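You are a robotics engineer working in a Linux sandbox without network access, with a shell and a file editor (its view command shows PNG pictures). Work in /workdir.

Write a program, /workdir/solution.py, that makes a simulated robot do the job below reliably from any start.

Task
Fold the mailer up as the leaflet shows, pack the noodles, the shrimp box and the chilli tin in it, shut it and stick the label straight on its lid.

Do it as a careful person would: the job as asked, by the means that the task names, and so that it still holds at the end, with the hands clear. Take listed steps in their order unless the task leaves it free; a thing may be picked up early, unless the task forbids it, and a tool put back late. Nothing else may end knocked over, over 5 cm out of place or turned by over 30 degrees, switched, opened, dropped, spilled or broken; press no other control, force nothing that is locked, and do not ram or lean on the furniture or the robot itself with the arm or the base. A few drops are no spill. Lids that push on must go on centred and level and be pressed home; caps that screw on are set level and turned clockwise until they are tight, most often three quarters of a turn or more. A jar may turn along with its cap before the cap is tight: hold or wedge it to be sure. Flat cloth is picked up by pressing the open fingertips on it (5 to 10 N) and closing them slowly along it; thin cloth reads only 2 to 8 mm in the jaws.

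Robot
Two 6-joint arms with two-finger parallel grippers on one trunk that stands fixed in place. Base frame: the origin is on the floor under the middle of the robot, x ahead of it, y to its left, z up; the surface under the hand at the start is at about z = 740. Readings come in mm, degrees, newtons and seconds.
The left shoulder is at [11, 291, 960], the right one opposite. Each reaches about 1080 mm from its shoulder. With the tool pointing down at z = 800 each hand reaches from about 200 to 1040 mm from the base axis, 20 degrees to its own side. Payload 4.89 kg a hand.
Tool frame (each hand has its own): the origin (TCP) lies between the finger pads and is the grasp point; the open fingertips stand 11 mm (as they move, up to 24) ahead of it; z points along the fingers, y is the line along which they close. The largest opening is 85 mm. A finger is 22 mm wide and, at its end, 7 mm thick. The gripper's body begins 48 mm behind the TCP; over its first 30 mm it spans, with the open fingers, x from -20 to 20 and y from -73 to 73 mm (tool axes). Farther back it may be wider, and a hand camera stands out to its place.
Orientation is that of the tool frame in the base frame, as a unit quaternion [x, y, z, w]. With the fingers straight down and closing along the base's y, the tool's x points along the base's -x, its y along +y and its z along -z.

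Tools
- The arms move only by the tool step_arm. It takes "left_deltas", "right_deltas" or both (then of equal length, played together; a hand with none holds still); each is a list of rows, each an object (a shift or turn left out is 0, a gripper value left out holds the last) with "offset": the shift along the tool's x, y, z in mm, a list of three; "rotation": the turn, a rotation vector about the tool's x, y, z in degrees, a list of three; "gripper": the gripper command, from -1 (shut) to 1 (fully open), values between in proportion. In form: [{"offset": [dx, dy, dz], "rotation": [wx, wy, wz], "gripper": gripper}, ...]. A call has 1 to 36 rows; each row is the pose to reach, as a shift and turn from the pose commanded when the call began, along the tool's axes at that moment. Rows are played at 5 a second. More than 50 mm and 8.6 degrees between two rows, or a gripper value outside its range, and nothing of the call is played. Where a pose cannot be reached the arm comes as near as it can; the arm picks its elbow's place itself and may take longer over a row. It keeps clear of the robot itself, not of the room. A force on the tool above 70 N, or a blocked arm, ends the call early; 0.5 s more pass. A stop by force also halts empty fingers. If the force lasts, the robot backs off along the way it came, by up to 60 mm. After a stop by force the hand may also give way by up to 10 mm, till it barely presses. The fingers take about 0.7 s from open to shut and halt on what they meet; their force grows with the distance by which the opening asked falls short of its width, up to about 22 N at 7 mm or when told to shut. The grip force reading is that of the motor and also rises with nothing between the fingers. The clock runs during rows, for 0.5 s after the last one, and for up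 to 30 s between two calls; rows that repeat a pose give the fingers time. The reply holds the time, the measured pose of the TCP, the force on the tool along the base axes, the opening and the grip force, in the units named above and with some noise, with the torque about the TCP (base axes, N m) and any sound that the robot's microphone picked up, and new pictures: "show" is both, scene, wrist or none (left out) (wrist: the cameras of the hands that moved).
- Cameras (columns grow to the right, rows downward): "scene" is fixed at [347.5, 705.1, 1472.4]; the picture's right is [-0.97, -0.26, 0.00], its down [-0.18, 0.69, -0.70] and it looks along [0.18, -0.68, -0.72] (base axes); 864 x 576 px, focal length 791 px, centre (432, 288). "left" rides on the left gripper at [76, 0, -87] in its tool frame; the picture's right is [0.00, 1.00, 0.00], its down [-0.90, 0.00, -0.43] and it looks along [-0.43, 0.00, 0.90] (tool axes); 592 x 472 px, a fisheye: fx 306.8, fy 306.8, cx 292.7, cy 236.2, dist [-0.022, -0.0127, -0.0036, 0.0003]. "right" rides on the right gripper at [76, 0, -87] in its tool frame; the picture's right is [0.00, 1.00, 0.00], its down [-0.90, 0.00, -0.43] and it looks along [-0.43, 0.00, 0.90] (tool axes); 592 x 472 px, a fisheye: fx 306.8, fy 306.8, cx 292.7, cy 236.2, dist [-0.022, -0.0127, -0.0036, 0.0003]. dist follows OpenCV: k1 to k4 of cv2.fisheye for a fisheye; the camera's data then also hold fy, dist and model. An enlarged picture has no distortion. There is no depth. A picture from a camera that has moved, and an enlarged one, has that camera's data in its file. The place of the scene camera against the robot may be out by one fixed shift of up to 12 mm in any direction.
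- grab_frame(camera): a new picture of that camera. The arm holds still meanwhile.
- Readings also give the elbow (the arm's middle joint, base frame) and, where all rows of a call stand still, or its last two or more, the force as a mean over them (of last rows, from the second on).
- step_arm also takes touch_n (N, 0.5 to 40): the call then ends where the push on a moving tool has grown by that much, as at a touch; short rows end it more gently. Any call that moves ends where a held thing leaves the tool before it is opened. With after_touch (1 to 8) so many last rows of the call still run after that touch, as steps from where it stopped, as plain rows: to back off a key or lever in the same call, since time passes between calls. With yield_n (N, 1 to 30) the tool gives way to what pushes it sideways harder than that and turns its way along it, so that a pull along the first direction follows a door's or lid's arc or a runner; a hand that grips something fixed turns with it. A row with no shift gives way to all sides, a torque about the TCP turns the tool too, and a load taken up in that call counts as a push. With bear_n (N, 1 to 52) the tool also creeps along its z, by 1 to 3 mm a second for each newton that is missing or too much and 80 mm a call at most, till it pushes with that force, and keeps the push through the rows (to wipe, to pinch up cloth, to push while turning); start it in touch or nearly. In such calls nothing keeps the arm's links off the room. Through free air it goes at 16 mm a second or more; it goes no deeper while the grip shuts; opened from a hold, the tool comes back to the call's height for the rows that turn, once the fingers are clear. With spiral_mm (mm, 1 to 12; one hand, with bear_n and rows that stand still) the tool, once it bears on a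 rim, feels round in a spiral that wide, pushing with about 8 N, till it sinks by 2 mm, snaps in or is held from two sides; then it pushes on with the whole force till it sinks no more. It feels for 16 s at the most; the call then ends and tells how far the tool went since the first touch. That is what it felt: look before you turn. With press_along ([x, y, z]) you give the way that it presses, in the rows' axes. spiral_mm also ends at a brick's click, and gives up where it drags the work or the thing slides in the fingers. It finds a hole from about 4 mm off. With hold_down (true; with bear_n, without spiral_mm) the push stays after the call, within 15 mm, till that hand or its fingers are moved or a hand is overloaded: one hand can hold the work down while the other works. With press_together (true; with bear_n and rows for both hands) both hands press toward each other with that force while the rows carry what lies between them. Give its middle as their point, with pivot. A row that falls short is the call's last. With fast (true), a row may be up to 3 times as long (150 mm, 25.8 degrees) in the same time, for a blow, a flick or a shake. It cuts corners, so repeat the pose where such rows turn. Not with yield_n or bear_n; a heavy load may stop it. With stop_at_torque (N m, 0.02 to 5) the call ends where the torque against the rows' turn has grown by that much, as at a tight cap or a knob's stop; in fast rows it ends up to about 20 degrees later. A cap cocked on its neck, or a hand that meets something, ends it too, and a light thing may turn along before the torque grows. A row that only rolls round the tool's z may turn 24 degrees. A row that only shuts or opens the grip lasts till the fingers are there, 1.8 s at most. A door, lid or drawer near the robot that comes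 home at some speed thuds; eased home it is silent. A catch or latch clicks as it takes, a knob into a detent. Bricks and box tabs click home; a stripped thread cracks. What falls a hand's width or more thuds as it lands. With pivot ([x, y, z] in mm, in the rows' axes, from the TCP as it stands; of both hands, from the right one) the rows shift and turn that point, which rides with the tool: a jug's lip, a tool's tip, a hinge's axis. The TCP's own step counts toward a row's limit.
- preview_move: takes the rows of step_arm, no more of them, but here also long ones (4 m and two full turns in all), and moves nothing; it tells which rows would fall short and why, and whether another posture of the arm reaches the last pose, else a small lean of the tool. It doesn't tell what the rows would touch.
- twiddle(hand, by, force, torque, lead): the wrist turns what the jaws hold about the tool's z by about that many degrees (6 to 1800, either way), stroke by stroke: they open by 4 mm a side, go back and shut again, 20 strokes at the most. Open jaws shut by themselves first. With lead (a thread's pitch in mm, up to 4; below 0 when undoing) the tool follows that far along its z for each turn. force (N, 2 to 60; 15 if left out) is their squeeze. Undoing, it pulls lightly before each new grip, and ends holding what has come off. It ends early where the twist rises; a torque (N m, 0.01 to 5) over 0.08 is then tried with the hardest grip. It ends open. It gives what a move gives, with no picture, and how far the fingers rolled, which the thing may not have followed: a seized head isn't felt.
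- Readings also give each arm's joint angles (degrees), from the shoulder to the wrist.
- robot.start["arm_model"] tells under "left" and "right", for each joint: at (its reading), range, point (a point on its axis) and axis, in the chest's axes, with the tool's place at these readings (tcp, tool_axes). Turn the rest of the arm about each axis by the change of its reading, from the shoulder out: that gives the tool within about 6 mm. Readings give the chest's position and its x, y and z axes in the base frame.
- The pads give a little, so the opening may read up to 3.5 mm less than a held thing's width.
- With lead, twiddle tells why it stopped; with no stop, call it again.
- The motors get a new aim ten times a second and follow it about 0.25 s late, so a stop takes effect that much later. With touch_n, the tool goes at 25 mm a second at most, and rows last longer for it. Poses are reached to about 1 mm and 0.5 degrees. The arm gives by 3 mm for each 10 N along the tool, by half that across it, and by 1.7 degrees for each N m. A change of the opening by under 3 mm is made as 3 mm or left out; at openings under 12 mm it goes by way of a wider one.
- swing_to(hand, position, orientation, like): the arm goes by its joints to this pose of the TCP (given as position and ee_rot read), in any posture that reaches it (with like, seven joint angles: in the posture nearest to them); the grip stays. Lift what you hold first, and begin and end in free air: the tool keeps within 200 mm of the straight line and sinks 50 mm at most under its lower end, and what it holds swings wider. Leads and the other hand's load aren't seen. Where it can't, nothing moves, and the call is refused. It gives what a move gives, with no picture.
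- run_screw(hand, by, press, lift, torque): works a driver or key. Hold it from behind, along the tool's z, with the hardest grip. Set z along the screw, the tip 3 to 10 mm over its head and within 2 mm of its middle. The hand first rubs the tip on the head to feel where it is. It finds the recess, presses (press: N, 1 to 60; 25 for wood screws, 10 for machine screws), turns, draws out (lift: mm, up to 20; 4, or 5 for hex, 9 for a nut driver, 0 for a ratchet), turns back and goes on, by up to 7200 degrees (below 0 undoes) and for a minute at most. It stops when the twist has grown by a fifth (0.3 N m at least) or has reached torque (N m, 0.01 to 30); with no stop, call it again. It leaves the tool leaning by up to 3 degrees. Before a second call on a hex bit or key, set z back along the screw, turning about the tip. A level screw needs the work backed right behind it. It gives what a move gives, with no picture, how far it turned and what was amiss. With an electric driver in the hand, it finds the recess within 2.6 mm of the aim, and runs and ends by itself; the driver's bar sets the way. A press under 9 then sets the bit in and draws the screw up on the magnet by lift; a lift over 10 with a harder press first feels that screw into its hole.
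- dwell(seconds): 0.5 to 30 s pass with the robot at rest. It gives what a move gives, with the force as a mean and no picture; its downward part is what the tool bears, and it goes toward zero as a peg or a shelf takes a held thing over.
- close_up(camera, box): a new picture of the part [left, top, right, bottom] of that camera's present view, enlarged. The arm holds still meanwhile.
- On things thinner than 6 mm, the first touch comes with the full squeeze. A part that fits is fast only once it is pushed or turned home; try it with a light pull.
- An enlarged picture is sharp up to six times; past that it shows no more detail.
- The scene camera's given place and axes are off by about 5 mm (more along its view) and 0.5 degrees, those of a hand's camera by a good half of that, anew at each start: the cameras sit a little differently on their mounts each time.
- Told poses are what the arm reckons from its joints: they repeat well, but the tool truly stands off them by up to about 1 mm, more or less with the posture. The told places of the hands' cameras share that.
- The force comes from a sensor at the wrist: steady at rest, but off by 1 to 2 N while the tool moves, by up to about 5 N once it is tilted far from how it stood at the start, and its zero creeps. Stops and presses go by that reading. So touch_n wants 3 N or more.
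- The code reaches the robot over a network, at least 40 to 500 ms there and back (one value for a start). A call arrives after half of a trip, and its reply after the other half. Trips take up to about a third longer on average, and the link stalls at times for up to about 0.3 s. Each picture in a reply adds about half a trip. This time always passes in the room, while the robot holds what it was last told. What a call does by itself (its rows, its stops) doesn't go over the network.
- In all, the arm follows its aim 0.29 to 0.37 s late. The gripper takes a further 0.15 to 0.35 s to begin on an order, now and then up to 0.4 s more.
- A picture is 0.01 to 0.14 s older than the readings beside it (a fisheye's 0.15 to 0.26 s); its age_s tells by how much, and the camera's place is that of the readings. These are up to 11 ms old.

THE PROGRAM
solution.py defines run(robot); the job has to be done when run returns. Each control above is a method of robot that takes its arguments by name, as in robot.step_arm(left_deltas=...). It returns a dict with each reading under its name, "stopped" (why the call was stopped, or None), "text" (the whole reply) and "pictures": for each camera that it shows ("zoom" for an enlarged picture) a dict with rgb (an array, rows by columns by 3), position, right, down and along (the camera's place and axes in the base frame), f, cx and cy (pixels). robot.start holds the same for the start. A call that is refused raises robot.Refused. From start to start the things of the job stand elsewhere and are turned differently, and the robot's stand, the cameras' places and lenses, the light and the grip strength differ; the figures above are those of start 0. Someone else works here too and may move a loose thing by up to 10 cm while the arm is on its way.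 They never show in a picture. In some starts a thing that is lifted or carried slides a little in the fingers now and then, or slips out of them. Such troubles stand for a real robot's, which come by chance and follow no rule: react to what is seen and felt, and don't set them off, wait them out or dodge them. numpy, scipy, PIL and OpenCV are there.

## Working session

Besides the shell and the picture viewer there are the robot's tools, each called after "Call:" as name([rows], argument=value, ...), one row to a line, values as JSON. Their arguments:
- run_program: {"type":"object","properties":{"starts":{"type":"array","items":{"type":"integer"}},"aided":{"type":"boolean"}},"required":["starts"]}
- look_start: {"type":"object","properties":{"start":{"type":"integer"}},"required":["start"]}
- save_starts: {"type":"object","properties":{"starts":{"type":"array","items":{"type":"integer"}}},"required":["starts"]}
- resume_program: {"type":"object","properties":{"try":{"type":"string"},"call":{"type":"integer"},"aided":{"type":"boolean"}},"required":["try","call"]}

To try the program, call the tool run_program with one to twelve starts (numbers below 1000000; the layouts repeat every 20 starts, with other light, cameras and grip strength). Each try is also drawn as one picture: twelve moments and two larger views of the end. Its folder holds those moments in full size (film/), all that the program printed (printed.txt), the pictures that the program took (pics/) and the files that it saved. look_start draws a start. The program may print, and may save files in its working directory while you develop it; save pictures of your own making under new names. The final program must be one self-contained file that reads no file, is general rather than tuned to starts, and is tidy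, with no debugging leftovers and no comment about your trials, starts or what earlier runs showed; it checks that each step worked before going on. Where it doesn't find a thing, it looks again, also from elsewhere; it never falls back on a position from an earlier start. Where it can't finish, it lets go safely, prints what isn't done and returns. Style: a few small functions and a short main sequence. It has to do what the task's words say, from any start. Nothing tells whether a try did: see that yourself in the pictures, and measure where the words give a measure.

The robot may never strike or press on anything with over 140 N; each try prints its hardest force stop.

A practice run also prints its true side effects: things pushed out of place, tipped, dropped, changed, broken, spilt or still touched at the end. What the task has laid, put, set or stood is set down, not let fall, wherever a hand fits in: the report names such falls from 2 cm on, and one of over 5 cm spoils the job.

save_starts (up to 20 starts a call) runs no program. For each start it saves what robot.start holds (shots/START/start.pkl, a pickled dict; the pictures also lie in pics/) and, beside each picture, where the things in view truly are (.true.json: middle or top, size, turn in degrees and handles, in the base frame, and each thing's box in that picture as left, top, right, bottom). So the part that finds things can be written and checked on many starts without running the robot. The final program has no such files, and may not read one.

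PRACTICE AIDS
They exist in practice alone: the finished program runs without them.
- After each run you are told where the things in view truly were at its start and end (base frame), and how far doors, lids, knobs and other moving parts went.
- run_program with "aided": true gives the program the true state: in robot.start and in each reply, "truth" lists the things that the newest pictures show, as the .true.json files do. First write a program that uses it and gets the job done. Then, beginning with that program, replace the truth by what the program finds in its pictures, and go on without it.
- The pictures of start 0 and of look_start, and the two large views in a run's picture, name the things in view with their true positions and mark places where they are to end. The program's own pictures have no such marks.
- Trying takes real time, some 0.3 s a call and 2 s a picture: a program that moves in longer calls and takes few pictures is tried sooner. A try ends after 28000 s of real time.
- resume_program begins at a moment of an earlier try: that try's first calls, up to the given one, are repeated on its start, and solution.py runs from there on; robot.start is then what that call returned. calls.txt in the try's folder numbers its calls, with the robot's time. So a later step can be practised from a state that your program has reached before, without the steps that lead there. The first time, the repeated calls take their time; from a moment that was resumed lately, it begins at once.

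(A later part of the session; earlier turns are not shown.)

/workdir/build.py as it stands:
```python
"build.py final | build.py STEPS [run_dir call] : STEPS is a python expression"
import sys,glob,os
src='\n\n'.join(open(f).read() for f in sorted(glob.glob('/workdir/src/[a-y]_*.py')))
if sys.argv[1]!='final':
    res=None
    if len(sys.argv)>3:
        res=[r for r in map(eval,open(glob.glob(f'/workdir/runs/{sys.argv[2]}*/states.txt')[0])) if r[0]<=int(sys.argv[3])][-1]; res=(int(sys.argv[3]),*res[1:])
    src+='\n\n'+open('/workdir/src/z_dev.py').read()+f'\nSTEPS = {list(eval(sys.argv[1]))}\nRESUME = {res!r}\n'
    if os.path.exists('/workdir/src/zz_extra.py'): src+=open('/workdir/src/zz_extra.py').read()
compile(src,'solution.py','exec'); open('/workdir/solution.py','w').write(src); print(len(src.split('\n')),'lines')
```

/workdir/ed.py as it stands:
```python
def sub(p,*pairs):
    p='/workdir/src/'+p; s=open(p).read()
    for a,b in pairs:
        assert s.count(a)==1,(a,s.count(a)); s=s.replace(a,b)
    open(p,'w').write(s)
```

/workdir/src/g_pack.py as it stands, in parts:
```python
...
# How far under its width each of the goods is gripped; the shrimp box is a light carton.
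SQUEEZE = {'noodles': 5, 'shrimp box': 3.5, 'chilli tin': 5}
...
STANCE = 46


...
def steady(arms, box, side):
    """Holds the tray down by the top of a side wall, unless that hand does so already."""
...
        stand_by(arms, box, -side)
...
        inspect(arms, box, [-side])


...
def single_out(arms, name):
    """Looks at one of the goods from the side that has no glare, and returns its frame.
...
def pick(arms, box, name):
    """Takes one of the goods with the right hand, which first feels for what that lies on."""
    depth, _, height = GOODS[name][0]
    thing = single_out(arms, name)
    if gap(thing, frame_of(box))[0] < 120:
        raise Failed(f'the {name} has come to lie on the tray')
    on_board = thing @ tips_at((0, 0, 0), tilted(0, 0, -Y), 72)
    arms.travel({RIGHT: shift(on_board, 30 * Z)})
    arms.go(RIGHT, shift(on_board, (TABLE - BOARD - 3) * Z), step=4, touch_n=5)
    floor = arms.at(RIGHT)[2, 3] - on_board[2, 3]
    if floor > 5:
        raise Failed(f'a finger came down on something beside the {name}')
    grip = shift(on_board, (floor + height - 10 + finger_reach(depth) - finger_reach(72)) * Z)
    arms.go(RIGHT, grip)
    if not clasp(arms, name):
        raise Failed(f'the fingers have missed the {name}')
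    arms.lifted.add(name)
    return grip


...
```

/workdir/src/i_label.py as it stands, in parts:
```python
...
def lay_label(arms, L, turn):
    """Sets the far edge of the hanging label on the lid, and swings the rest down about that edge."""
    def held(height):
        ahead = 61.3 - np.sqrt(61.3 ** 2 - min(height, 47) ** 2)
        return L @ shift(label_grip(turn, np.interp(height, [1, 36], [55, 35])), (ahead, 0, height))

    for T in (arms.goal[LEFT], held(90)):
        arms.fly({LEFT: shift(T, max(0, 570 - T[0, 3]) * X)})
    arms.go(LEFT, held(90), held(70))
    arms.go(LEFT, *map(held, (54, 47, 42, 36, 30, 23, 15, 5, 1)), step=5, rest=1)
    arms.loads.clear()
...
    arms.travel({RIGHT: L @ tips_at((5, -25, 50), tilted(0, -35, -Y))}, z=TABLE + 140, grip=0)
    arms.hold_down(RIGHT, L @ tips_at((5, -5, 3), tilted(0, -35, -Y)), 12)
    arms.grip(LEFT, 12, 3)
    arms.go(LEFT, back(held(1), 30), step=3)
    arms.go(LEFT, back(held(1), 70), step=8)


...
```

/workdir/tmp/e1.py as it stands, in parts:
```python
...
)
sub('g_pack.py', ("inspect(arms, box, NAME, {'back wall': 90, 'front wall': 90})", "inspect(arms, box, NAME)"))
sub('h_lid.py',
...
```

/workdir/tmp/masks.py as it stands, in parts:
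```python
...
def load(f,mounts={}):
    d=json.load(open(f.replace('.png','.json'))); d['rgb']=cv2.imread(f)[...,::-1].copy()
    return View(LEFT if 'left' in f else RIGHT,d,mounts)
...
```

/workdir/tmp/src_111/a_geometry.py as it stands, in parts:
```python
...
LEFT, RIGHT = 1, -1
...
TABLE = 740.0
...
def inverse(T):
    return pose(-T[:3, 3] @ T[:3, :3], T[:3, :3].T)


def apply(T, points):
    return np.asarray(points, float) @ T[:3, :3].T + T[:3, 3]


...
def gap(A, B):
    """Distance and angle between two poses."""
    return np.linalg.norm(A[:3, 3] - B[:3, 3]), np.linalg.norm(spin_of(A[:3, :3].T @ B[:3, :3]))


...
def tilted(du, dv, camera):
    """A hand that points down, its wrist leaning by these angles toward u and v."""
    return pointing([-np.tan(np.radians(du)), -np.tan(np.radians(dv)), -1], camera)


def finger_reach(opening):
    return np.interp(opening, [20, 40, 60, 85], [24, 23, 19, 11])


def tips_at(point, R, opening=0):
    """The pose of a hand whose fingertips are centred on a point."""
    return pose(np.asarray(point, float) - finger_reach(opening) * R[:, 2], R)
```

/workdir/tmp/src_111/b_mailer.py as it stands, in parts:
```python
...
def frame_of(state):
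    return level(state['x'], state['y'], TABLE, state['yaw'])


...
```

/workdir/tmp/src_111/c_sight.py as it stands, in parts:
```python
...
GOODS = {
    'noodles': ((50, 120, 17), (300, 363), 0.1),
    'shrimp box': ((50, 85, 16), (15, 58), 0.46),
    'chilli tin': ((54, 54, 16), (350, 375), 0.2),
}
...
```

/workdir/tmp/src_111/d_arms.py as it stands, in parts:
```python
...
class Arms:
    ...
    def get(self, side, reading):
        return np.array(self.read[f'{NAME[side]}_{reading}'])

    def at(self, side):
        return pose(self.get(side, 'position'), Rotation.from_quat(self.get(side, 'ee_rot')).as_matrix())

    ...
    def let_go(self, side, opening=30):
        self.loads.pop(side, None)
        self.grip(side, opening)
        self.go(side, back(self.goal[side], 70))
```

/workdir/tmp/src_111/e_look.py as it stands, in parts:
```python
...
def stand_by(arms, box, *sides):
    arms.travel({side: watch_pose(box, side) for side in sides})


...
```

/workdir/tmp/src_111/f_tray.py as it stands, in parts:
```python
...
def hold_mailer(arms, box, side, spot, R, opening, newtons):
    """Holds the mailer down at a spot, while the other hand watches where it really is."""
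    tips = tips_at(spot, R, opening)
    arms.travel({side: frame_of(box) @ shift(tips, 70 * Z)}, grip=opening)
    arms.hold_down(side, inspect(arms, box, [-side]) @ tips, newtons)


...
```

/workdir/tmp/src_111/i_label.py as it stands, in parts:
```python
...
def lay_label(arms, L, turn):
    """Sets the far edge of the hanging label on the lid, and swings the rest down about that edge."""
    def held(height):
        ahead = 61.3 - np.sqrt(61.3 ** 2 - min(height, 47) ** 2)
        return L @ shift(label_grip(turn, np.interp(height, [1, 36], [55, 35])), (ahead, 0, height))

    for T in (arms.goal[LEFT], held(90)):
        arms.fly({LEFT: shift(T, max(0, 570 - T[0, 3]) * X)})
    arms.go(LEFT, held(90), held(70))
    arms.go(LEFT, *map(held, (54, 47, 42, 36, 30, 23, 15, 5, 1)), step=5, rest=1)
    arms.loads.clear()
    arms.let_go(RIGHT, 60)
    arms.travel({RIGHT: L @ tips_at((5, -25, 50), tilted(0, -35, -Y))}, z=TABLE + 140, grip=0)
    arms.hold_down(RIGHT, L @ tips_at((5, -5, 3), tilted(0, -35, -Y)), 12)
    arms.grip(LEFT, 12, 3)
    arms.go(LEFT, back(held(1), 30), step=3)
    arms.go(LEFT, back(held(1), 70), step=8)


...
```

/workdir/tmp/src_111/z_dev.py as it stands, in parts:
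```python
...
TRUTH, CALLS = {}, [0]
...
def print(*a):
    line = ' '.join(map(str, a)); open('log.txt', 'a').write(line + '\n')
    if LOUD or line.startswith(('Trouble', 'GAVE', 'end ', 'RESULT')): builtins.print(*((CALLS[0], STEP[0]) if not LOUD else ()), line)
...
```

```bash
cd /workdir && python - <<'E'
from ed import sub
sub('g_pack.py',('''    """Holds the tray down by the top of a side wall, unless that hand does so already."""
    R = tilted(0, side * 25, side * Y)
    if gap(arms.at(side), frame_of(box) @ tips_at((-18, side * 103, 72), R, 60))[0] > 12:
        stand_by(arms, box, -side)
        hold_mailer(arms, box, side, (-18, side * 103, 72), R, 60, 35)
''','''    """Holds the tray down by the top of a side wall, unless that hand does so already."""
    stance = (-18, side * 102, 72), tilted(0, side * 25, side * Y), STANCE
    if gap(arms.at(side), frame_of(box) @ tips_at(*stance))[0] > 12:
        stand_by(arms, box, -side)
        hold_mailer(arms, box, side, *stance, 35)
'''),('''SQUEEZE = {'noodles': 5, 'shrimp box': 3.5, 'chilli tin': 5}
''','''SQUEEZE = {'noodles': 5, 'shrimp box': 3.5, 'chilli tin': 5}
# The opening of the hand that holds the tray down; wider jaws splay under the load.
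STANCE = 46
'''))
sub('i_label.py',("arms.let_go(RIGHT, 60)","arms.let_go(RIGHT, STANCE)"))
E
grep -h -B3 -A1 "slipped" runs/*/log.txt | cut -c1-220 | tail -60; grep -l slipped runs/*/printed.txt
```

```text
--
== pack ['chilli tin' '36'] call 197 t 411.2
  spot 199 chilli tin [ 536.  -448.   750.     0.     0.9] None
    stop 205 stopped in row 4 (right hand): the held thing left the tool; the commanded pose is now the measured 
Trouble: the chilli tin slipped from the fingers.
    stop 207 stopped in row 2 (left hand): the held thing left the tool; the commanded pose is now the measured o
--
== pack ['chilli tin' '36'] call 207 t 468.0
  spot 209 chilli tin [ 398.  -340.   750.     0.     0.9] None
    stop 215 stopped in row 19 (right hand): the held thing left the tool; the commanded pose is now the measured
Trouble: the chilli tin slipped from the fingers.
    stop 217 stopped in row 2 (left hand): the held thing left the tool; the commanded pose is now the measured o
--
== pack ['shrimp box' '20'] call 189 t 467.7
  spot 191 shrimp box [ 587.  -379.   750.    -2.     0.9] None
    stop 197 stopped in row 11 (right hand): the held thing left the tool; the commanded pose is now the measured
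Trouble: the shrimp box slipped from the fingers.
    stop 202 stopped in row 2 (left hand): the held thing left the tool; the commanded pose is now the measured o
--
== fold_back [470] call 37 t 79.5
  see 39 [392.4  94.4   0.4] err  mf 0.000/1 0.2s
    stop 46 stopped in row 11 (right hand): the held thing left the tool; the commanded pose is now the measured
Trouble: the card slipped from the fingers.
  see 55 [391.8  94.7   0.5] err  mf 0.000/1 0.5s tip=7/? BW=7/? FW=71/?
--
== fold_back [470] call 38 t 80.9
  see 40 [392.2  94.5   0.4] err [0.2 1.5 0.4] mf 0.000/1 0.2s
    stop 47 stopped in row 11 (right hand): the held thing left the tool; the commanded pose is now the measured
Trouble: the card slipped from the fingers.
  see 56 [391.6  94.6   0.6] err [-0.4  0.6 -0.4] mf 0.000/1 0.5s tip=6/? BW=6/? FW=87/87.4
--
== fold_back [470] call 37 t 82.2
  see 39 [389.   -0.3   0.2] err  mf 0.000/1 0.2s
    stop 46 stopped in row 7 (right hand): the held thing left the tool; the commanded pose is now the measured 
Trouble: the card slipped from the fingers.
  see 55 [389.3   1.2   0.3] err  mf 0.000/1 0.5s tip=0/? BW=0/? FW=87/?
--
  spot 205 shrimp box [ 611.  -343.   750.    22.     0.9] None
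  spot 214 shrimp box [ 620.  -337.   750.    22.     0.9] None
    stop 221 stopped in row 8 (right hand): the held thing left the tool; the commanded pose is now the measured 
Trouble: the shrimp box slipped from the fingers.
    stop 226 stopped in row 2 (left hand): the held thing left the tool; the commanded pose is now the measured o
--
== pack ['chilli tin' '36'] call 228 t 500.4
  spot 230 chilli tin [ 503.  -382.   750.     0.     0.9] None
    stop 238 stopped in row 14 (right hand): the held thing left the tool; the commanded pose is now the measured
Trouble: the chilli tin slipped from the fingers.
    stop 243 stopped in row 2 (left hand): the held thing left the tool; the commanded pose is now the measured o
--
  spot 204 shrimp box [ 593. -325.  750.    6.    1.] None
    stop 212 stopped in row 13 (right hand): the held thing left the tool; the commanded pose is now the measured
     212 heard: thud
Trouble: the shrimp box slipped from the fingers.
    stop 217 stopped in row 2 (left hand): the held thing left the tool; the commanded pose is now the measured o
--
== pack ['chilli tin' '36'] call 280 t 679.6
  spot 282 chilli tin [ 506.  -343.   750.     0.     0.9] None
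    stop 290 stopped in row 15 (right hand): the held thing left the tool; the commanded pose is now the measured
Trouble: the chilli tin slipped from the fingers.
    stop 295 stopped in row 2 (left hand): the held thing left the tool; the commanded pose is now the measured o
runs/063_start0/printed.txt
runs/069_start0/printed.txt
runs/073_start21/printed.txt
runs/089_start65/printed.txt
runs/094_start69/printed.txt
runs/094_start78/printed.txt
runs/099_start83/printed.txt
runs/099_start84/printed.txt
runs/103_start84/printed.txt
runs/106_start100/printed.txt
runs/106_start101/printed.txt
runs/109_start123/printed.txt
runs/109_start127/printed.txt
runs/112_start148/printed.txt
runs/112_start156/printed.txt
runs/112_start157/printed.txt
```

```bash
cd /workdir && python - <<'E'
from ed import sub
sub('g_pack.py',('''# The opening of the hand that holds''','''# How high over their underside the fingertips end; the noodles lie lowest, where the tray leaves the hand least room.
TIPS = {'noodles': 7, 'shrimp box': 3, 'chilli tin': 3}
# The opening of the hand that holds'''),
('''    depth, _, height = GOODS[name][0]
    thing = single_out(arms, name)
''','''    thing = single_out(arms, name)
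'''),
('(floor + height - 10 + finger_reach(depth) - finger_reach(72))','(floor + TIPS[name] + finger_reach(GOODS[name][0][0]) - finger_reach(72))'),
('''    depth, _, height = GOODS[name][0]
    return frame_of(box) @ tips_at((u, v, h + height - 10), tilted(-2, 0, -Y), depth)''','''    return frame_of(box) @ tips_at((u, v, h + TIPS[name]), tilted(-2, 0, -Y), GOODS[name][0][0])'''))
E
cat > src/zz_extra.py <<'E'

_clasp, _steady, _fold_wing = clasp, steady, fold_wing
def clasp(arms, name):
    r = _clasp(arms, name); print('  clasp', name, arms.get(RIGHT, 'grip_width'), arms.get(RIGHT, 'grasp_force'), arms.get(RIGHT, 'contact_force')); return r
def steady(arms, box, side):
    n = CALLS[0]; _steady(arms, box, side)
    print('  steady', side, 'again' if CALLS[0] == n else 'new', apply(inverse(frame_of(box)) @ arms.at(side), [0, 0, 22]), arms.get(side, 'contact_force'), arms.get(side, 'grip_width'))
E
python build.py 'range(14)'; awk 'length>120' src/[a-y]*.py
```

```text
1485 lines
```

Call:
run_program(starts=[148,156,157])

```text
start 148: the program ran to its end; ended at 744 s after 341 calls; force stops 0; side effects: none; picture: runs/118_start148/film.png
truly, at the start (base frame, mm): mailer middle [440.0, 51.0, 741.0], turned -116.0 degrees; noodles middle [556.0, -299.0, 758.0], turned -93.0 degrees; mailer inside top [444.0, 49.0, 743.0], turned -116.0 degrees; shrimp box middle [469.0, -287.0, 758.0], turned -98.0 degrees; chilli tin middle [381.0, -285.0, 758.0], turned -95.0 degrees; label middle [532.0, 468.0, 815.0], turned -91.0 degrees; mailer right lid wing middle [565.0, -137.0, 741.0], turned to 0.0 degrees (shut 90.0, open 0.0); goods board middle [468.0, -292.0, 745.0], turned -95.0 degrees; label feeder middle [569.0, 467.0, 777.0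], turned -91.0 degrees; mailer left inner wall middle [534.0, 243.0, 741.0], turned to 0.0 degrees (shut 90.0, open 0.0); mailer tuck flap middle [698.0, -75.0, 741.0], turned to -0.0 degrees (shut 90.0, open 0.0); mailer left wall top middle [517.0, 208.0, 741.0], turned to 0.0 degrees (shut 90.0, open 0.0); mailer left back ear middle [581.0, 119.0, 741.0], turned to 0.0 degrees (shut 90.0, open 0.0); mailer lid middle [615.0, -35.0, 741.0], turned to -0.0 degrees (shut 90.0, open 0.0); mailer right back ear middle [473.0, -102.0, 741.0], turned to 0.0 degrees (shut 90.0, open 0.0); mailer left lid wing middle [665.0, 68.0, 741.0], turned to 0.0 degrees (shut 90.0, open 0.0)
truly, at the end (base frame, mm): mailer middle [500.0, 103.0, 741.0], turned -89.0 degrees; label middle [500.0, 81.0, 814.0], turned -89.0 degrees; mailer right wall top middle [501.0, 8.0, 814.0], turned to 93.0 degrees (shut 90.0, open 0.0); mailer left wall top middle [498.0, 199.0, 814.0], turned to 93.2 degrees (shut 90.0, open 0.0); mailer right lid wing middle [503.0, 19.0, 785.0], turned to 94.6 degrees (shut 90.0, open 0.0); mailer left lid wing middle [500.0, 189.0, 785.0], turned to 93.7 degrees (shut 90.0, open 0.0); mailer right outer wall middle [501.0, 5.0, 778.0], turned to 89.6 degrees (shut 90.0, open 0.0); mailer left outer wall middle [498.0, 202.0, 778.0], turned to 89.6 degrees (shut 90.0, open 0.0); mailer right inner wall middle [501.0, 12.0, 778.0], turned to 86.5 degrees (shut 90.0, open 0.0); mailer left inner wall middle [498.0, 195.0, 778.0], turned to 86.2 degrees (shut 90.0, open 0.0); mailer lid middle [500.0, 103.0, 812.0], turned to 91.5 degrees (shut 90.0, open 0.0); mailer back wall middle [561.0, 104.0, 778.0], turned to 90.7 degrees (shut 90.0, open 0.0);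 mailer front wall middle [438.0, 102.0, 778.0], turned to 89.4 degrees (shut 90.0, open 0.0); mailer tuck flap middle [441.0, 102.0, 777.0], turned to 88.1 degrees (shut 90.0, open 0.0); label feeder middle [569.0, 467.0, 777.0], turned -91.0 degrees; goods board middle [468.0, -292.0, 745.0], turned -95.0 degrees
truly, parts that move: mailer right lid wing turns from 90 (shut) to 0 (open) degrees: 0 at the start, 0 to 172 on the way, 94.6 at the end; mailer left inner wall turns from 90 (shut) to 0 (open) degrees: 0 at the start, 0 to 99.8 on the way, 86.2 at the end; mailer tuck flap turns from 90 (shut) to 0 (open) degrees: -0 at the start, -0 to 115 on the way, 88.1 at the end; mailer left wall top turns from 90 (shut) to 0 (open) degrees: 0 at the start, 0 to 98.4 on the way, 93.2 at the end; mailer left back ear turns from 90 (shut) to 0 (open) degrees: 0 at the start, -47.5 to 172 on the way, 89.6 at the end; mailer lid turns from 90 (shut) to 0 (open) degrees: -0 at the start, -12.4 to 91.5 on the way, 91.5 at the end; mailer right back ear turns from 90 (shut) to 0 (open) degrees: 0 at the start, -47.5 to 164.4 on the way, 89.6 at the end; mailer left lid wing turns from 90 (shut) to 0 (open) degrees: 0 at the start, -1.5 to 172 on the way, 93.7 at the end
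341 smooth_label() end call 341 t 743.1

start 156: the program ran to its end; ended at 699 s after 339 calls; force stops 0; side effects: none; picture: runs/118_start156/film.png
truly, at the start (base frame, mm): mailer middle [559.0, 68.0, 741.0], turned -120.0 degrees; noodles middle [642.0, -281.0, 758.0], turned -88.0 degrees; mailer inside top [562.0, 66.0, 743.0], turned -120.0 degrees; shrimp box middle [554.0, -276.0, 758.0], turned -93.0 degrees; chilli tin middle [466.0, -280.0, 758.0], turned -90.0 degrees; label middle [574.0, 434.0, 815.0], turned -97.0 degrees; goods board middle [554.0, -281.0, 745.0], turned -90.0 degrees; mailer right lid wing middle [671.0, -128.0, 741.0], turned to 0.0 degrees (shut 90.0, open 0.0); mailer left front ear middle [536.0, 223.0, 741.0], turned to -0.0 degrees (shut 90.0, open 0.0); mailer right back ear middle [582.0, -86.0, 741.0], turned to 0.0 degrees (shut 90.0, open 0.0); mailer front wall middle [474.0, 117.0, 741.0], turned to 0.0 degrees (shut 90.0, open 0.0); mailer left outer wall middle [626.0, 185.0, 741.0], turned to 0.0 degrees (shut 90.0, open 0.0); mailer left wall top middle [646.0, 220.0, 741.0], turned to 0.0 degrees (shut 90.0, open 0.0); mailer left inner wall middle [666.0, 254.0, 741.0], turned to 0.0 degrees (shut 90.0, open 0.0); mailer right inner wall middle [452.0, -118.0, 741.0], turned to 0.0 degrees (shut 90.0, open 0.0); mailer right wall top middle [472.0, -83.0, 741.0], turned to 0.0 degrees (shut 90.0, open 0.0)
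truly, at the end (base frame, mm): label middle [525.0, 65.0, 814.0], turned -90.0 degrees; mailer right wall top middle [525.0, -10.0, 814.0], turned to 93.4 degrees (shut 90.0, open 0.0); mailer left wall top middle [524.0, 180.0, 814.0], turned to 93.3 degrees (shut 90.0, open 0.0); mailer right lid wing middle [526.0, 0.0, 785.0], turned to 93.8 degrees (shut 90.0, open 0.0); mailer left lid wing middle [525.0, 170.0, 785.0], turned to 93.6 degrees (shut 90.0, open 0.0); mailer right outer wall middle [525.0, -13.0, 778.0], turned to 89.6 degrees (shut 90.0, open 0.0); mailer right inner wall middle [525.0, -6.0, 778.0], turned to 86.0 degrees (shut 90.0, open 0.0); mailer left outer wall middle [524.0, 184.0, 778.0], turned to 89.6 degrees (shut 90.0, open 0.0); mailer lid middle [525.0, 85.0, 812.0], turned to 91.5 degrees (shut 90.0, open 0.0); mailer left inner wall middle [524.0, 177.0, 778.0], turned to 86.1 degrees (shut 90.0, open 0.0); mailer front wall middle [462.0, 85.0, 778.0], turned to 89.4 degrees (shut 90.0, open 0.0); mailer tuck flap middle [466.0, 85.0, 777.0], turned to 88.1 degrees (shut 90.0, open 0.0); mailer back wall middle [585.0, 85.0, 778.0], turned to 90.7 degrees (shut 90.0, open 0.0); label feeder middle [610.0, 429.0, 777.0], turned -97.0 degrees; goods board middle [554.0, -281.0, 745.0], turned -90.0 degrees
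truly, parts that move: mailer right lid wing turns from 90 (shut) to 0 (open) degrees: 0 at the start, 0 to 172 on the way, 93.8 at the end; mailer left front ear turns from 90 (shut) to 0 (open) degrees: -0 at the start, -69.9 to 166.7 on the way, 89.6 at the end; mailer right back ear turns from 90 (shut) to 0 (open) degrees: 0 at the start, -48.4 to 163.8 on the way, 89.6 at the end; mailer front wall turns from 90 (shut) to 0 (open) degrees: 0 at the start, 0 to 158.9 on the way, 89.4 at the end; mailer left outer wall turns from 90 (shut) to 0 (open) degrees: 0 at the start, 0 to 90.3 on the way, 89.6 at the end; mailer left wall top turns from 90 (shut) to 0 (open) degrees: 0 at the start, 0 to 98.3 on the way, 93.3 at the end; mailer left inner wall turns from 90 (shut) to 0 (open) degrees: 0 at the start, 0 to 106.5 on the way, 86.1 at the end; mailer right inner wall turns from 90 (shut) to 0 (open) degrees: 0 at the start, 0 to 110.1 on the way, 86 at the end
339 smooth_label() end call 339 t 698.6

start 157: the program ran to its end; ended at 766 s after 338 calls; force stops 0; side effects: none; picture: runs/118_start157/film.png
truly, at the start (base frame, mm): mailer middle [415.0, 64.0, 741.0], turned -91.0 degrees; noodles middle [382.0, -327.0, 758.0], turned 88.0 degrees; mailer inside top [419.0, 64.0, 743.0], turned -91.0 degrees; shrimp box middle [469.0, -339.0, 758.0], turned 83.0 degrees; chilli tin middle [558.0, -341.0, 758.0], turned 86.0 degrees; label middle [458.0, 400.0, 815.0], turned -91.0 degrees; mailer left lid wing middle [611.0, 175.0, 741.0], turned to 0.0 degrees (shut 90.0, open 0.0); mailer left back ear middle [514.0, 185.0, 741.0], turned to 0.0 degrees (shut 90.0, open 0.0); mailer lid middle [610.0, 61.0, 741.0],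 turned to -0.0 degrees (shut 90.0, open 0.0); mailer back wall middle [513.0, 62.0, 741.0], turned to -0.0 degrees (shut 90.0, open 0.0); mailer left outer wall middle [417.0, 199.0, 741.0], turned to 0.0 degrees (shut 90.0, open 0.0); mailer left wall top middle [418.0, 239.0, 741.0], turned to 0.0 degrees (shut 90.0, open 0.0); mailer left inner wall middle [418.0, 278.0, 741.0], turned to 0.0 degrees (shut 90.0, open 0.0); label feeder middle [495.0, 399.0, 777.0], turned -91.0 degrees; mailer tuck flap middle [702.0, 60.0, 741.0], turned to -0.0 degrees (shut 90.0, open 0.0); goods board middle [470.0, -334.0, 745.0], turned 86.0 degrees
truly, at the end (base frame, mm): mailer middle [500.0, 48.0, 741.0], turned -90.0 degrees; label middle [505.0, 25.0, 814.0], turned -90.0 degrees; mailer right wall top middle [500.0, -47.0, 814.0], turned to 93.2 degrees (shut 90.0, open 0.0); mailer left wall top middle [500.0, 144.0, 814.0], turned to 93.4 degrees (shut 90.0, open 0.0); mailer right lid wing middle [502.0, -37.0, 785.0], turned to 94.0 degrees (shut 90.0, open 0.0); mailer left lid wing middle [502.0, 133.0, 785.0], turned to 94.3 degrees (shut 90.0, open 0.0); mailer right outer wall middle [500.0, -50.0, 778.0], turned to 89.6 degrees (shut 90.0, open 0.0); mailer right inner wall middle [500.0, -43.0, 778.0], turned to 86.3 degrees (shut 90.0, open 0.0); mailer left outer wall middle [500.0, 147.0, 778.0], turned to 89.6 degrees (shut 90.0, open 0.0); mailer lid middle [501.0, 48.0, 812.0], turned to 91.5 degrees (shut 90.0, open 0.0); mailer left inner wall middle [500.0, 140.0, 778.0], turned to 86.0 degrees (shut 90.0, open 0.0); mailer back wall middle [561.0, 48.0, 778.0], turned to 90.7 degrees (shut 90.0, open 0.0); mailer front wall middle [438.0,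 48.0, 778.0], turned to 89.4 degrees (shut 90.0, open 0.0); mailer tuck flap middle [442.0, 48.0, 777.0], turned to 88.1 degrees (shut 90.0, open 0.0); label feeder middle [496.0, 400.0, 777.0], turned -91.0 degrees; goods board middle [470.0, -334.0, 745.0], turned 86.0 degrees
truly, parts that move: mailer left lid wing turns from 90 (shut) to 0 (open) degrees: 0 at the start, -0.1 to 172 on the way, 94.3 at the end; mailer left back ear turns from 90 (shut) to 0 (open) degrees: 0 at the start, -48.9 to 171 on the way, 89.6 at the end; mailer lid turns from 90 (shut) to 0 (open) degrees: -0 at the start, -11.5 to 91.5 on the way, 91.5 at the end; mailer back wall turns from 90 (shut) to 0 (open) degrees: -0 at the start, -0 to 154 on the way, 90.7 at the end; mailer left outer wall turns from 90 (shut) to 0 (open) degrees: 0 at the start, 0 to 90.3 on the way, 89.6 at the end; mailer left wall top turns from 90 (shut) to 0 (open) degrees: 0 at the start, 0 to 98.7 on the way, 93.4 at the end; mailer left inner wall turns from 90 (shut) to 0 (open) degrees: 0 at the start, 0 to 104.9 on the way, 86 at the end; mailer tuck flap turns from 90 (shut) to 0 (open) degrees: -0 at the start, -0 to 112.8 on the way, 88.1 at the end
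338 smooth_label() end call 338 t 764.9
```

```bash
cd /workdir && for d in runs/118_*; do echo $d; sed -n '/== place_tray/,$p' $d/log.txt | grep -v "^  spot" | cut -c1-150; done
```

```text
runs/118_start148
== place_tray [500.  103.5] call 178 t 409.1
  see 180 [472.6   4.1   0.6] err  mf 0.000/1 0.2s
  see 188 [499.1 103.3   0.5] err  mf 0.000/1 0.5s
== pack ['noodles' '3'] call 188 t 424.7
  see 191 [499.9 104.3  -0.2] err  mf 0.000/1 0.2s
  see 195 [499.8 103.6   0.1] err  mf 0.001/1 0.2s
  steady 1 new [-15.6 103.2  71.1] [-1.4 -1.6 34.2] 50.4
  clasp noodles 50.0 19.4 [-0.4 -0.4  3.3]
== pack ['shrimp box' '20'] call 208 t 468.9
  steady 1 again [-15.6 102.9  70.6] [-0.7 -1.6 33.9] 50.8
  clasp shrimp box 50.0 5.9 [-0.2 -0.2 -0.3]
== pack ['chilli tin' '36'] call 221 t 500.2
  steady 1 again [-15.3 103.   70.3] [-1.7 -0.8 36. ] 51.6
  clasp chilli tin 53.6 20.0 [ 0.5 -0.2  2.2]
== fold_wing [-1] call 234 t 529.9
  steady 1 again [-15.2 103.   70. ] [-0.5 -0.3 34.6] 51.6
    stop 241 stopped in row 3 (left hand): the held thing left the tool; the commanded pose is now the measured o
  see 244 [500.7 103.5   0.3] err  mf 0.000/1 0.6s RW=93/?
== fold_wing [1] call 244 t 550.7
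  see 247 [500.1 103.3   0.4] err  mf 0.000/1 0.2s
  see 251 [500.4 103.8   0.7] err  mf 0.000/1 0.2s
  steady -1 new [ -18.8 -101.5   72.1] [-3.9 -0.6 34.6] 51.6
    stop 258 stopped in row 3 (right hand): the held thing left the tool; the commanded pose is now the measured 
  see 261 [500.2 103.3   0.5] err  mf 0.000/1 0.5s LW=94/?
== crease_flap () call 261 t 585.9
  see 264 [500.4 102.9   0.6] err  mf 0.000/1 0.3s
  see 268 [500.5 103.6   0.8] err  mf 0.001/1 0.3s
  steady -1 new [ -17.9 -101.7   71.7] [-3.5 -1.1 35.1] 51.6
  see 277 [501.3 104.    0.6] err  mf 0.000/1 0.3s lid=4/? flap=36/?
== shut_lid () call 277 t 616.3
  steady -1 again [ -18.2 -102.4   71.4] [-3.5 -0.6 34.5] 51.6
  lidcheck [0.] 91 None
== put_label () call 285 t 636.9
  see 288 [500.4 103.2   0.7] err  mf 0.000/1 0.3s
  see 292 [500.4 104.    0.7] err  mf 0.000/1 0.2s
  steady -1 new [ -17.3 -101.5   71.9] [-4.3 -0.6 35.1] 51.6
    preview left hand would fall short: row 1, 2, 3, 4, 5, 6, 7, 8, 9, 10, 11 (row 1: the arm would meet the robot's body; short by 12.0 mm and 11.0 d
    preview every row is in reach
    stop 309 stopped in row 2 (right hand): the held thing left the tool; the commanded pose is now the measured 
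== smooth_label () call 318 t 711.6
end call 341 t 743.1
runs/118_start156
== place_tray [523.   85.4] call 177 t 390.0
  see 179 [505.1 -30.    0.3] err  mf 0.003/1 0.3s
  see 187 [522.2  85.1   0.1] err  mf 0.001/1 0.5s
== pack ['noodles' '3'] call 187 t 405.4
  see 190 [523.2  85.3  -0.8] err  mf 0.000/1 0.3s
  see 194 [524.6  86.   -0.9] err  mf 0.000/1 0.2s
  steady 1 new [-17.9 102.   71.6] [-3.7 -0.6 36.5] 48.8
  clasp noodles 50.0 16.4 [0.6 0.2 1.4]
== pack ['shrimp box' '20'] call 207 t 446.7
  steady 1 again [-17.2 101.   71.5] [-2.6 -1.5 36.1] 48.4
  clasp shrimp box 49.7 10.3 [ 0.6 -0.4 -0.3]
== pack ['chilli tin' '36'] call 220 t 474.1
  steady 1 again [-16.9 101.1  71.1] [-1.4 -0.2 35.2] 48.4
  clasp chilli tin 53.6 16.3 [0.9 0.6 1.9]
== fold_wing [-1] call 233 t 501.0
  steady 1 again [-16.8 101.4  71. ] [-1.5 -0.2 34.9] 48.8
    stop 240 stopped in row 3 (left hand): the held thing left the tool; the commanded pose is now the measured o
  see 243 [524.5  85.1  -0.1] err  mf 0.001/1 0.6s RW=93/?
== fold_wing [1] call 243 t 520.2
  see 246 [523.1  85.   -0.2] err  mf 0.000/1 0.3s
  see 250 [523.6  85.4   0. ] err  mf 0.001/1 0.3s
  steady -1 new [ -18.5 -101.7   71.6] [-3.3  0.  36. ] 48.4
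    stop 257 stopped in row 3 (right hand): the held thing left the tool; the commanded pose is now the measured 
  see 260 [524.   85.4   0.1] err  mf 0.002/1 0.6s LW=95/?
== crease_flap () call 260 t 551.5
  see 263 [523.9  84.6   0.2] err  mf 0.000/1 0.3s
  see 267 [523.8  85.    0.4] err  mf 0.001/1 0.3s
  steady -1 new [ -16.8 -101.7   71.8] [-3.9  1.3 34.2] 48.1
  see 276 [524.5  85.    0.3] err  mf 0.000/1 0.3s lid=4/? flap=36/?
== shut_lid () call 276 t 580.2
  steady -1 again [ -17.4 -101.7   71.6] [-3.2 -0.1 33.8] 48.1
  lidcheck [0.] 91 None
== put_label () call 284 t 600.8
  see 287 [523.3  84.7   0.2] err  mf 0.000/1 0.3s
  see 291 [522.7  86.5   0.3] err  mf 0.000/1 0.3s
  steady -1 new [ -17.2 -103.1   71.5] [-3.   1.2 34.3] 48.1
    preview every row is in reach
    stop 307 stopped in row 2 (right hand): the held thing left the tool; the commanded pose is now the measured 
== smooth_label () call 316 t 668.5
end call 339 t 698.6
runs/118_start157
== place_tray [500.   48.2] call 173 t 429.9
  see 175 [472.  -53.    0.1] err  mf 0.000/1 0.3s
  see 183 [498.9  47.4  -0.5] err  mf 0.000/1 0.5s
== pack ['noodles' '3'] call 183 t 446.4
  see 186 [499.2  47.5  -0.7] err  mf 0.000/1 0.3s
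  see 190 [499.5  47.2  -0.6] err  mf 0.000/1 0.2s
  steady 1 new [-17.5 101.9  72. ] [-3.8  1.1 35.4] 48.7
  clasp noodles 49.9 16.9 [-0.7  0.2  0.2]
== pack ['shrimp box' '20'] call 203 t 491.0
  steady 1 again [-17.1 102.1  71.8] [-3.1  1.4 34.4] 49.3
  clasp shrimp box 49.6 8.2 [-1.3  0.7  0. ]
== pack ['chilli tin' '36'] call 216 t 520.7
  steady 1 again [-16.8 102.   71.7] [-2.4  1.8 33. ] 49.3
  clasp chilli tin 53.6 17.6 [-0.6  0.3 -0.4]
== fold_wing [-1] call 229 t 551.4
  steady 1 again [-17.1 102.4  71.5] [-2.1  1.2 33.9] 49.3
    stop 236 stopped in row 3 (left hand): the held thing left the tool; the commanded pose is now the measured o
  see 239 [500.8  47.4  -0.4] err  mf 0.000/1 0.6s RW=92/?
== fold_wing [1] call 239 t 573.8
  see 242 [500.6  47.4  -0.3] err  mf 0.000/1 0.3s
  see 246 [501.1  47.8  -0.2] err  mf 0.000/1 0.2s
  steady -1 new [ -19.2 -102.5   72.5] [-4.5 -0.2 35.3] 47.7
    stop 253 stopped in row 3 (right hand): the held thing left the tool; the commanded pose is now the measured 
  see 256 [500.9  47.3  -0.5] err  mf 0.000/1 0.6s LW=96/?
== crease_flap () call 256 t 607.6
  see 259 [500.7  47.   -0.5] err  mf 0.000/1 0.3s
  see 263 [500.9  47.5  -0.2] err  mf 0.000/1 0.3s
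  steady -1 new [ -18.1 -101.3   72. ] [-4.7 -1.  37.2] 49.3
  see 272 [502.3  47.4  -0.3] err  mf 0.000/1 0.3s lid=4/? flap=37/?
== shut_lid () call 272 t 638.4
  steady -1 again [ -19.  -101.3   72. ] [-4.8 -1.  35.6] 48.7
  lidcheck [0.] 91 None
== put_label () call 280 t 658.8
  see 283 [500.5  46.7  -0.1] err  mf 0.000/1 0.2s
  see 287 [500.7  47.8  -0.1] err  mf 0.000/1 0.2s
  steady -1 new [ -17.1 -101.8   71.5] [-3.7 -1.2 34.1] 48.7
    preview left hand would fall short: row 1, 2, 3, 4, 5, 6, 7, 8, 9, 10, 11 (row 1: the arm would meet the robot's body; short by 27.0 mm and 26.0 d
    preview left hand would fall short: row 1, 2, 3, 4, 5, 6, 7, 8, 9, 10, 11 (row 1: the arm would meet the robot's body; short by 16.0 mm and 16.0 d
    preview left hand would fall short: row 9, 10 (row 9: the arm would meet the robot's body; short by 4.0 mm and 6.0 degrees; another posture of the
    preview every row is in reach
    stop 306 stopped in row 2 (right hand): the held thing left the tool; the commanded pose is now the measured 
== smooth_label () call 315 t 733.1
end call 338 t 764.9
```

```bash
cd /workdir && python - <<'E'
from ed import sub
sub('g_pack.py',('''# How high over their underside the fingertips end; the noodles lie lowest, where the tray leaves the hand least room.
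TIPS = {'noodles': 7, 'shrimp box': 3, 'chilli tin': 3}
''','''# How high over their underside the fingertips end.
TIPS = 3
'''),('floor + TIPS[name] +','floor + TIPS +'),('h + TIPS[name]','h + TIPS'))
E
cat >> src/zz_extra.py <<'E'
_holds = holds
def holds(arms, name):
    print('  holds', name, 'tip h', round(apply(arms.at(RIGHT), [0, 0, finger_reach(GOODS[name][0][0])])[2] - TABLE, 1), arms.get(RIGHT, 'contact_force')); return _holds(arms, name)
E
python build.py 'range(14)'; sed -n 1,12p src/g_pack.py
```

```text
1488 lines
# ---------------------------------------------------------------- packing

# How far under its width each of the goods is gripped; the shrimp box is a light carton.
SQUEEZE = {'noodles': 5, 'shrimp box': 3.5, 'chilli tin': 5}
# How high over their underside the fingertips end.
TIPS = 3
# The opening of the hand that holds the tray down; wider jaws splay under the load.
STANCE = 46


def place_tray(arms, box, x, y):
    lead_mailer(arms, box, RIGHT, x, y)
```

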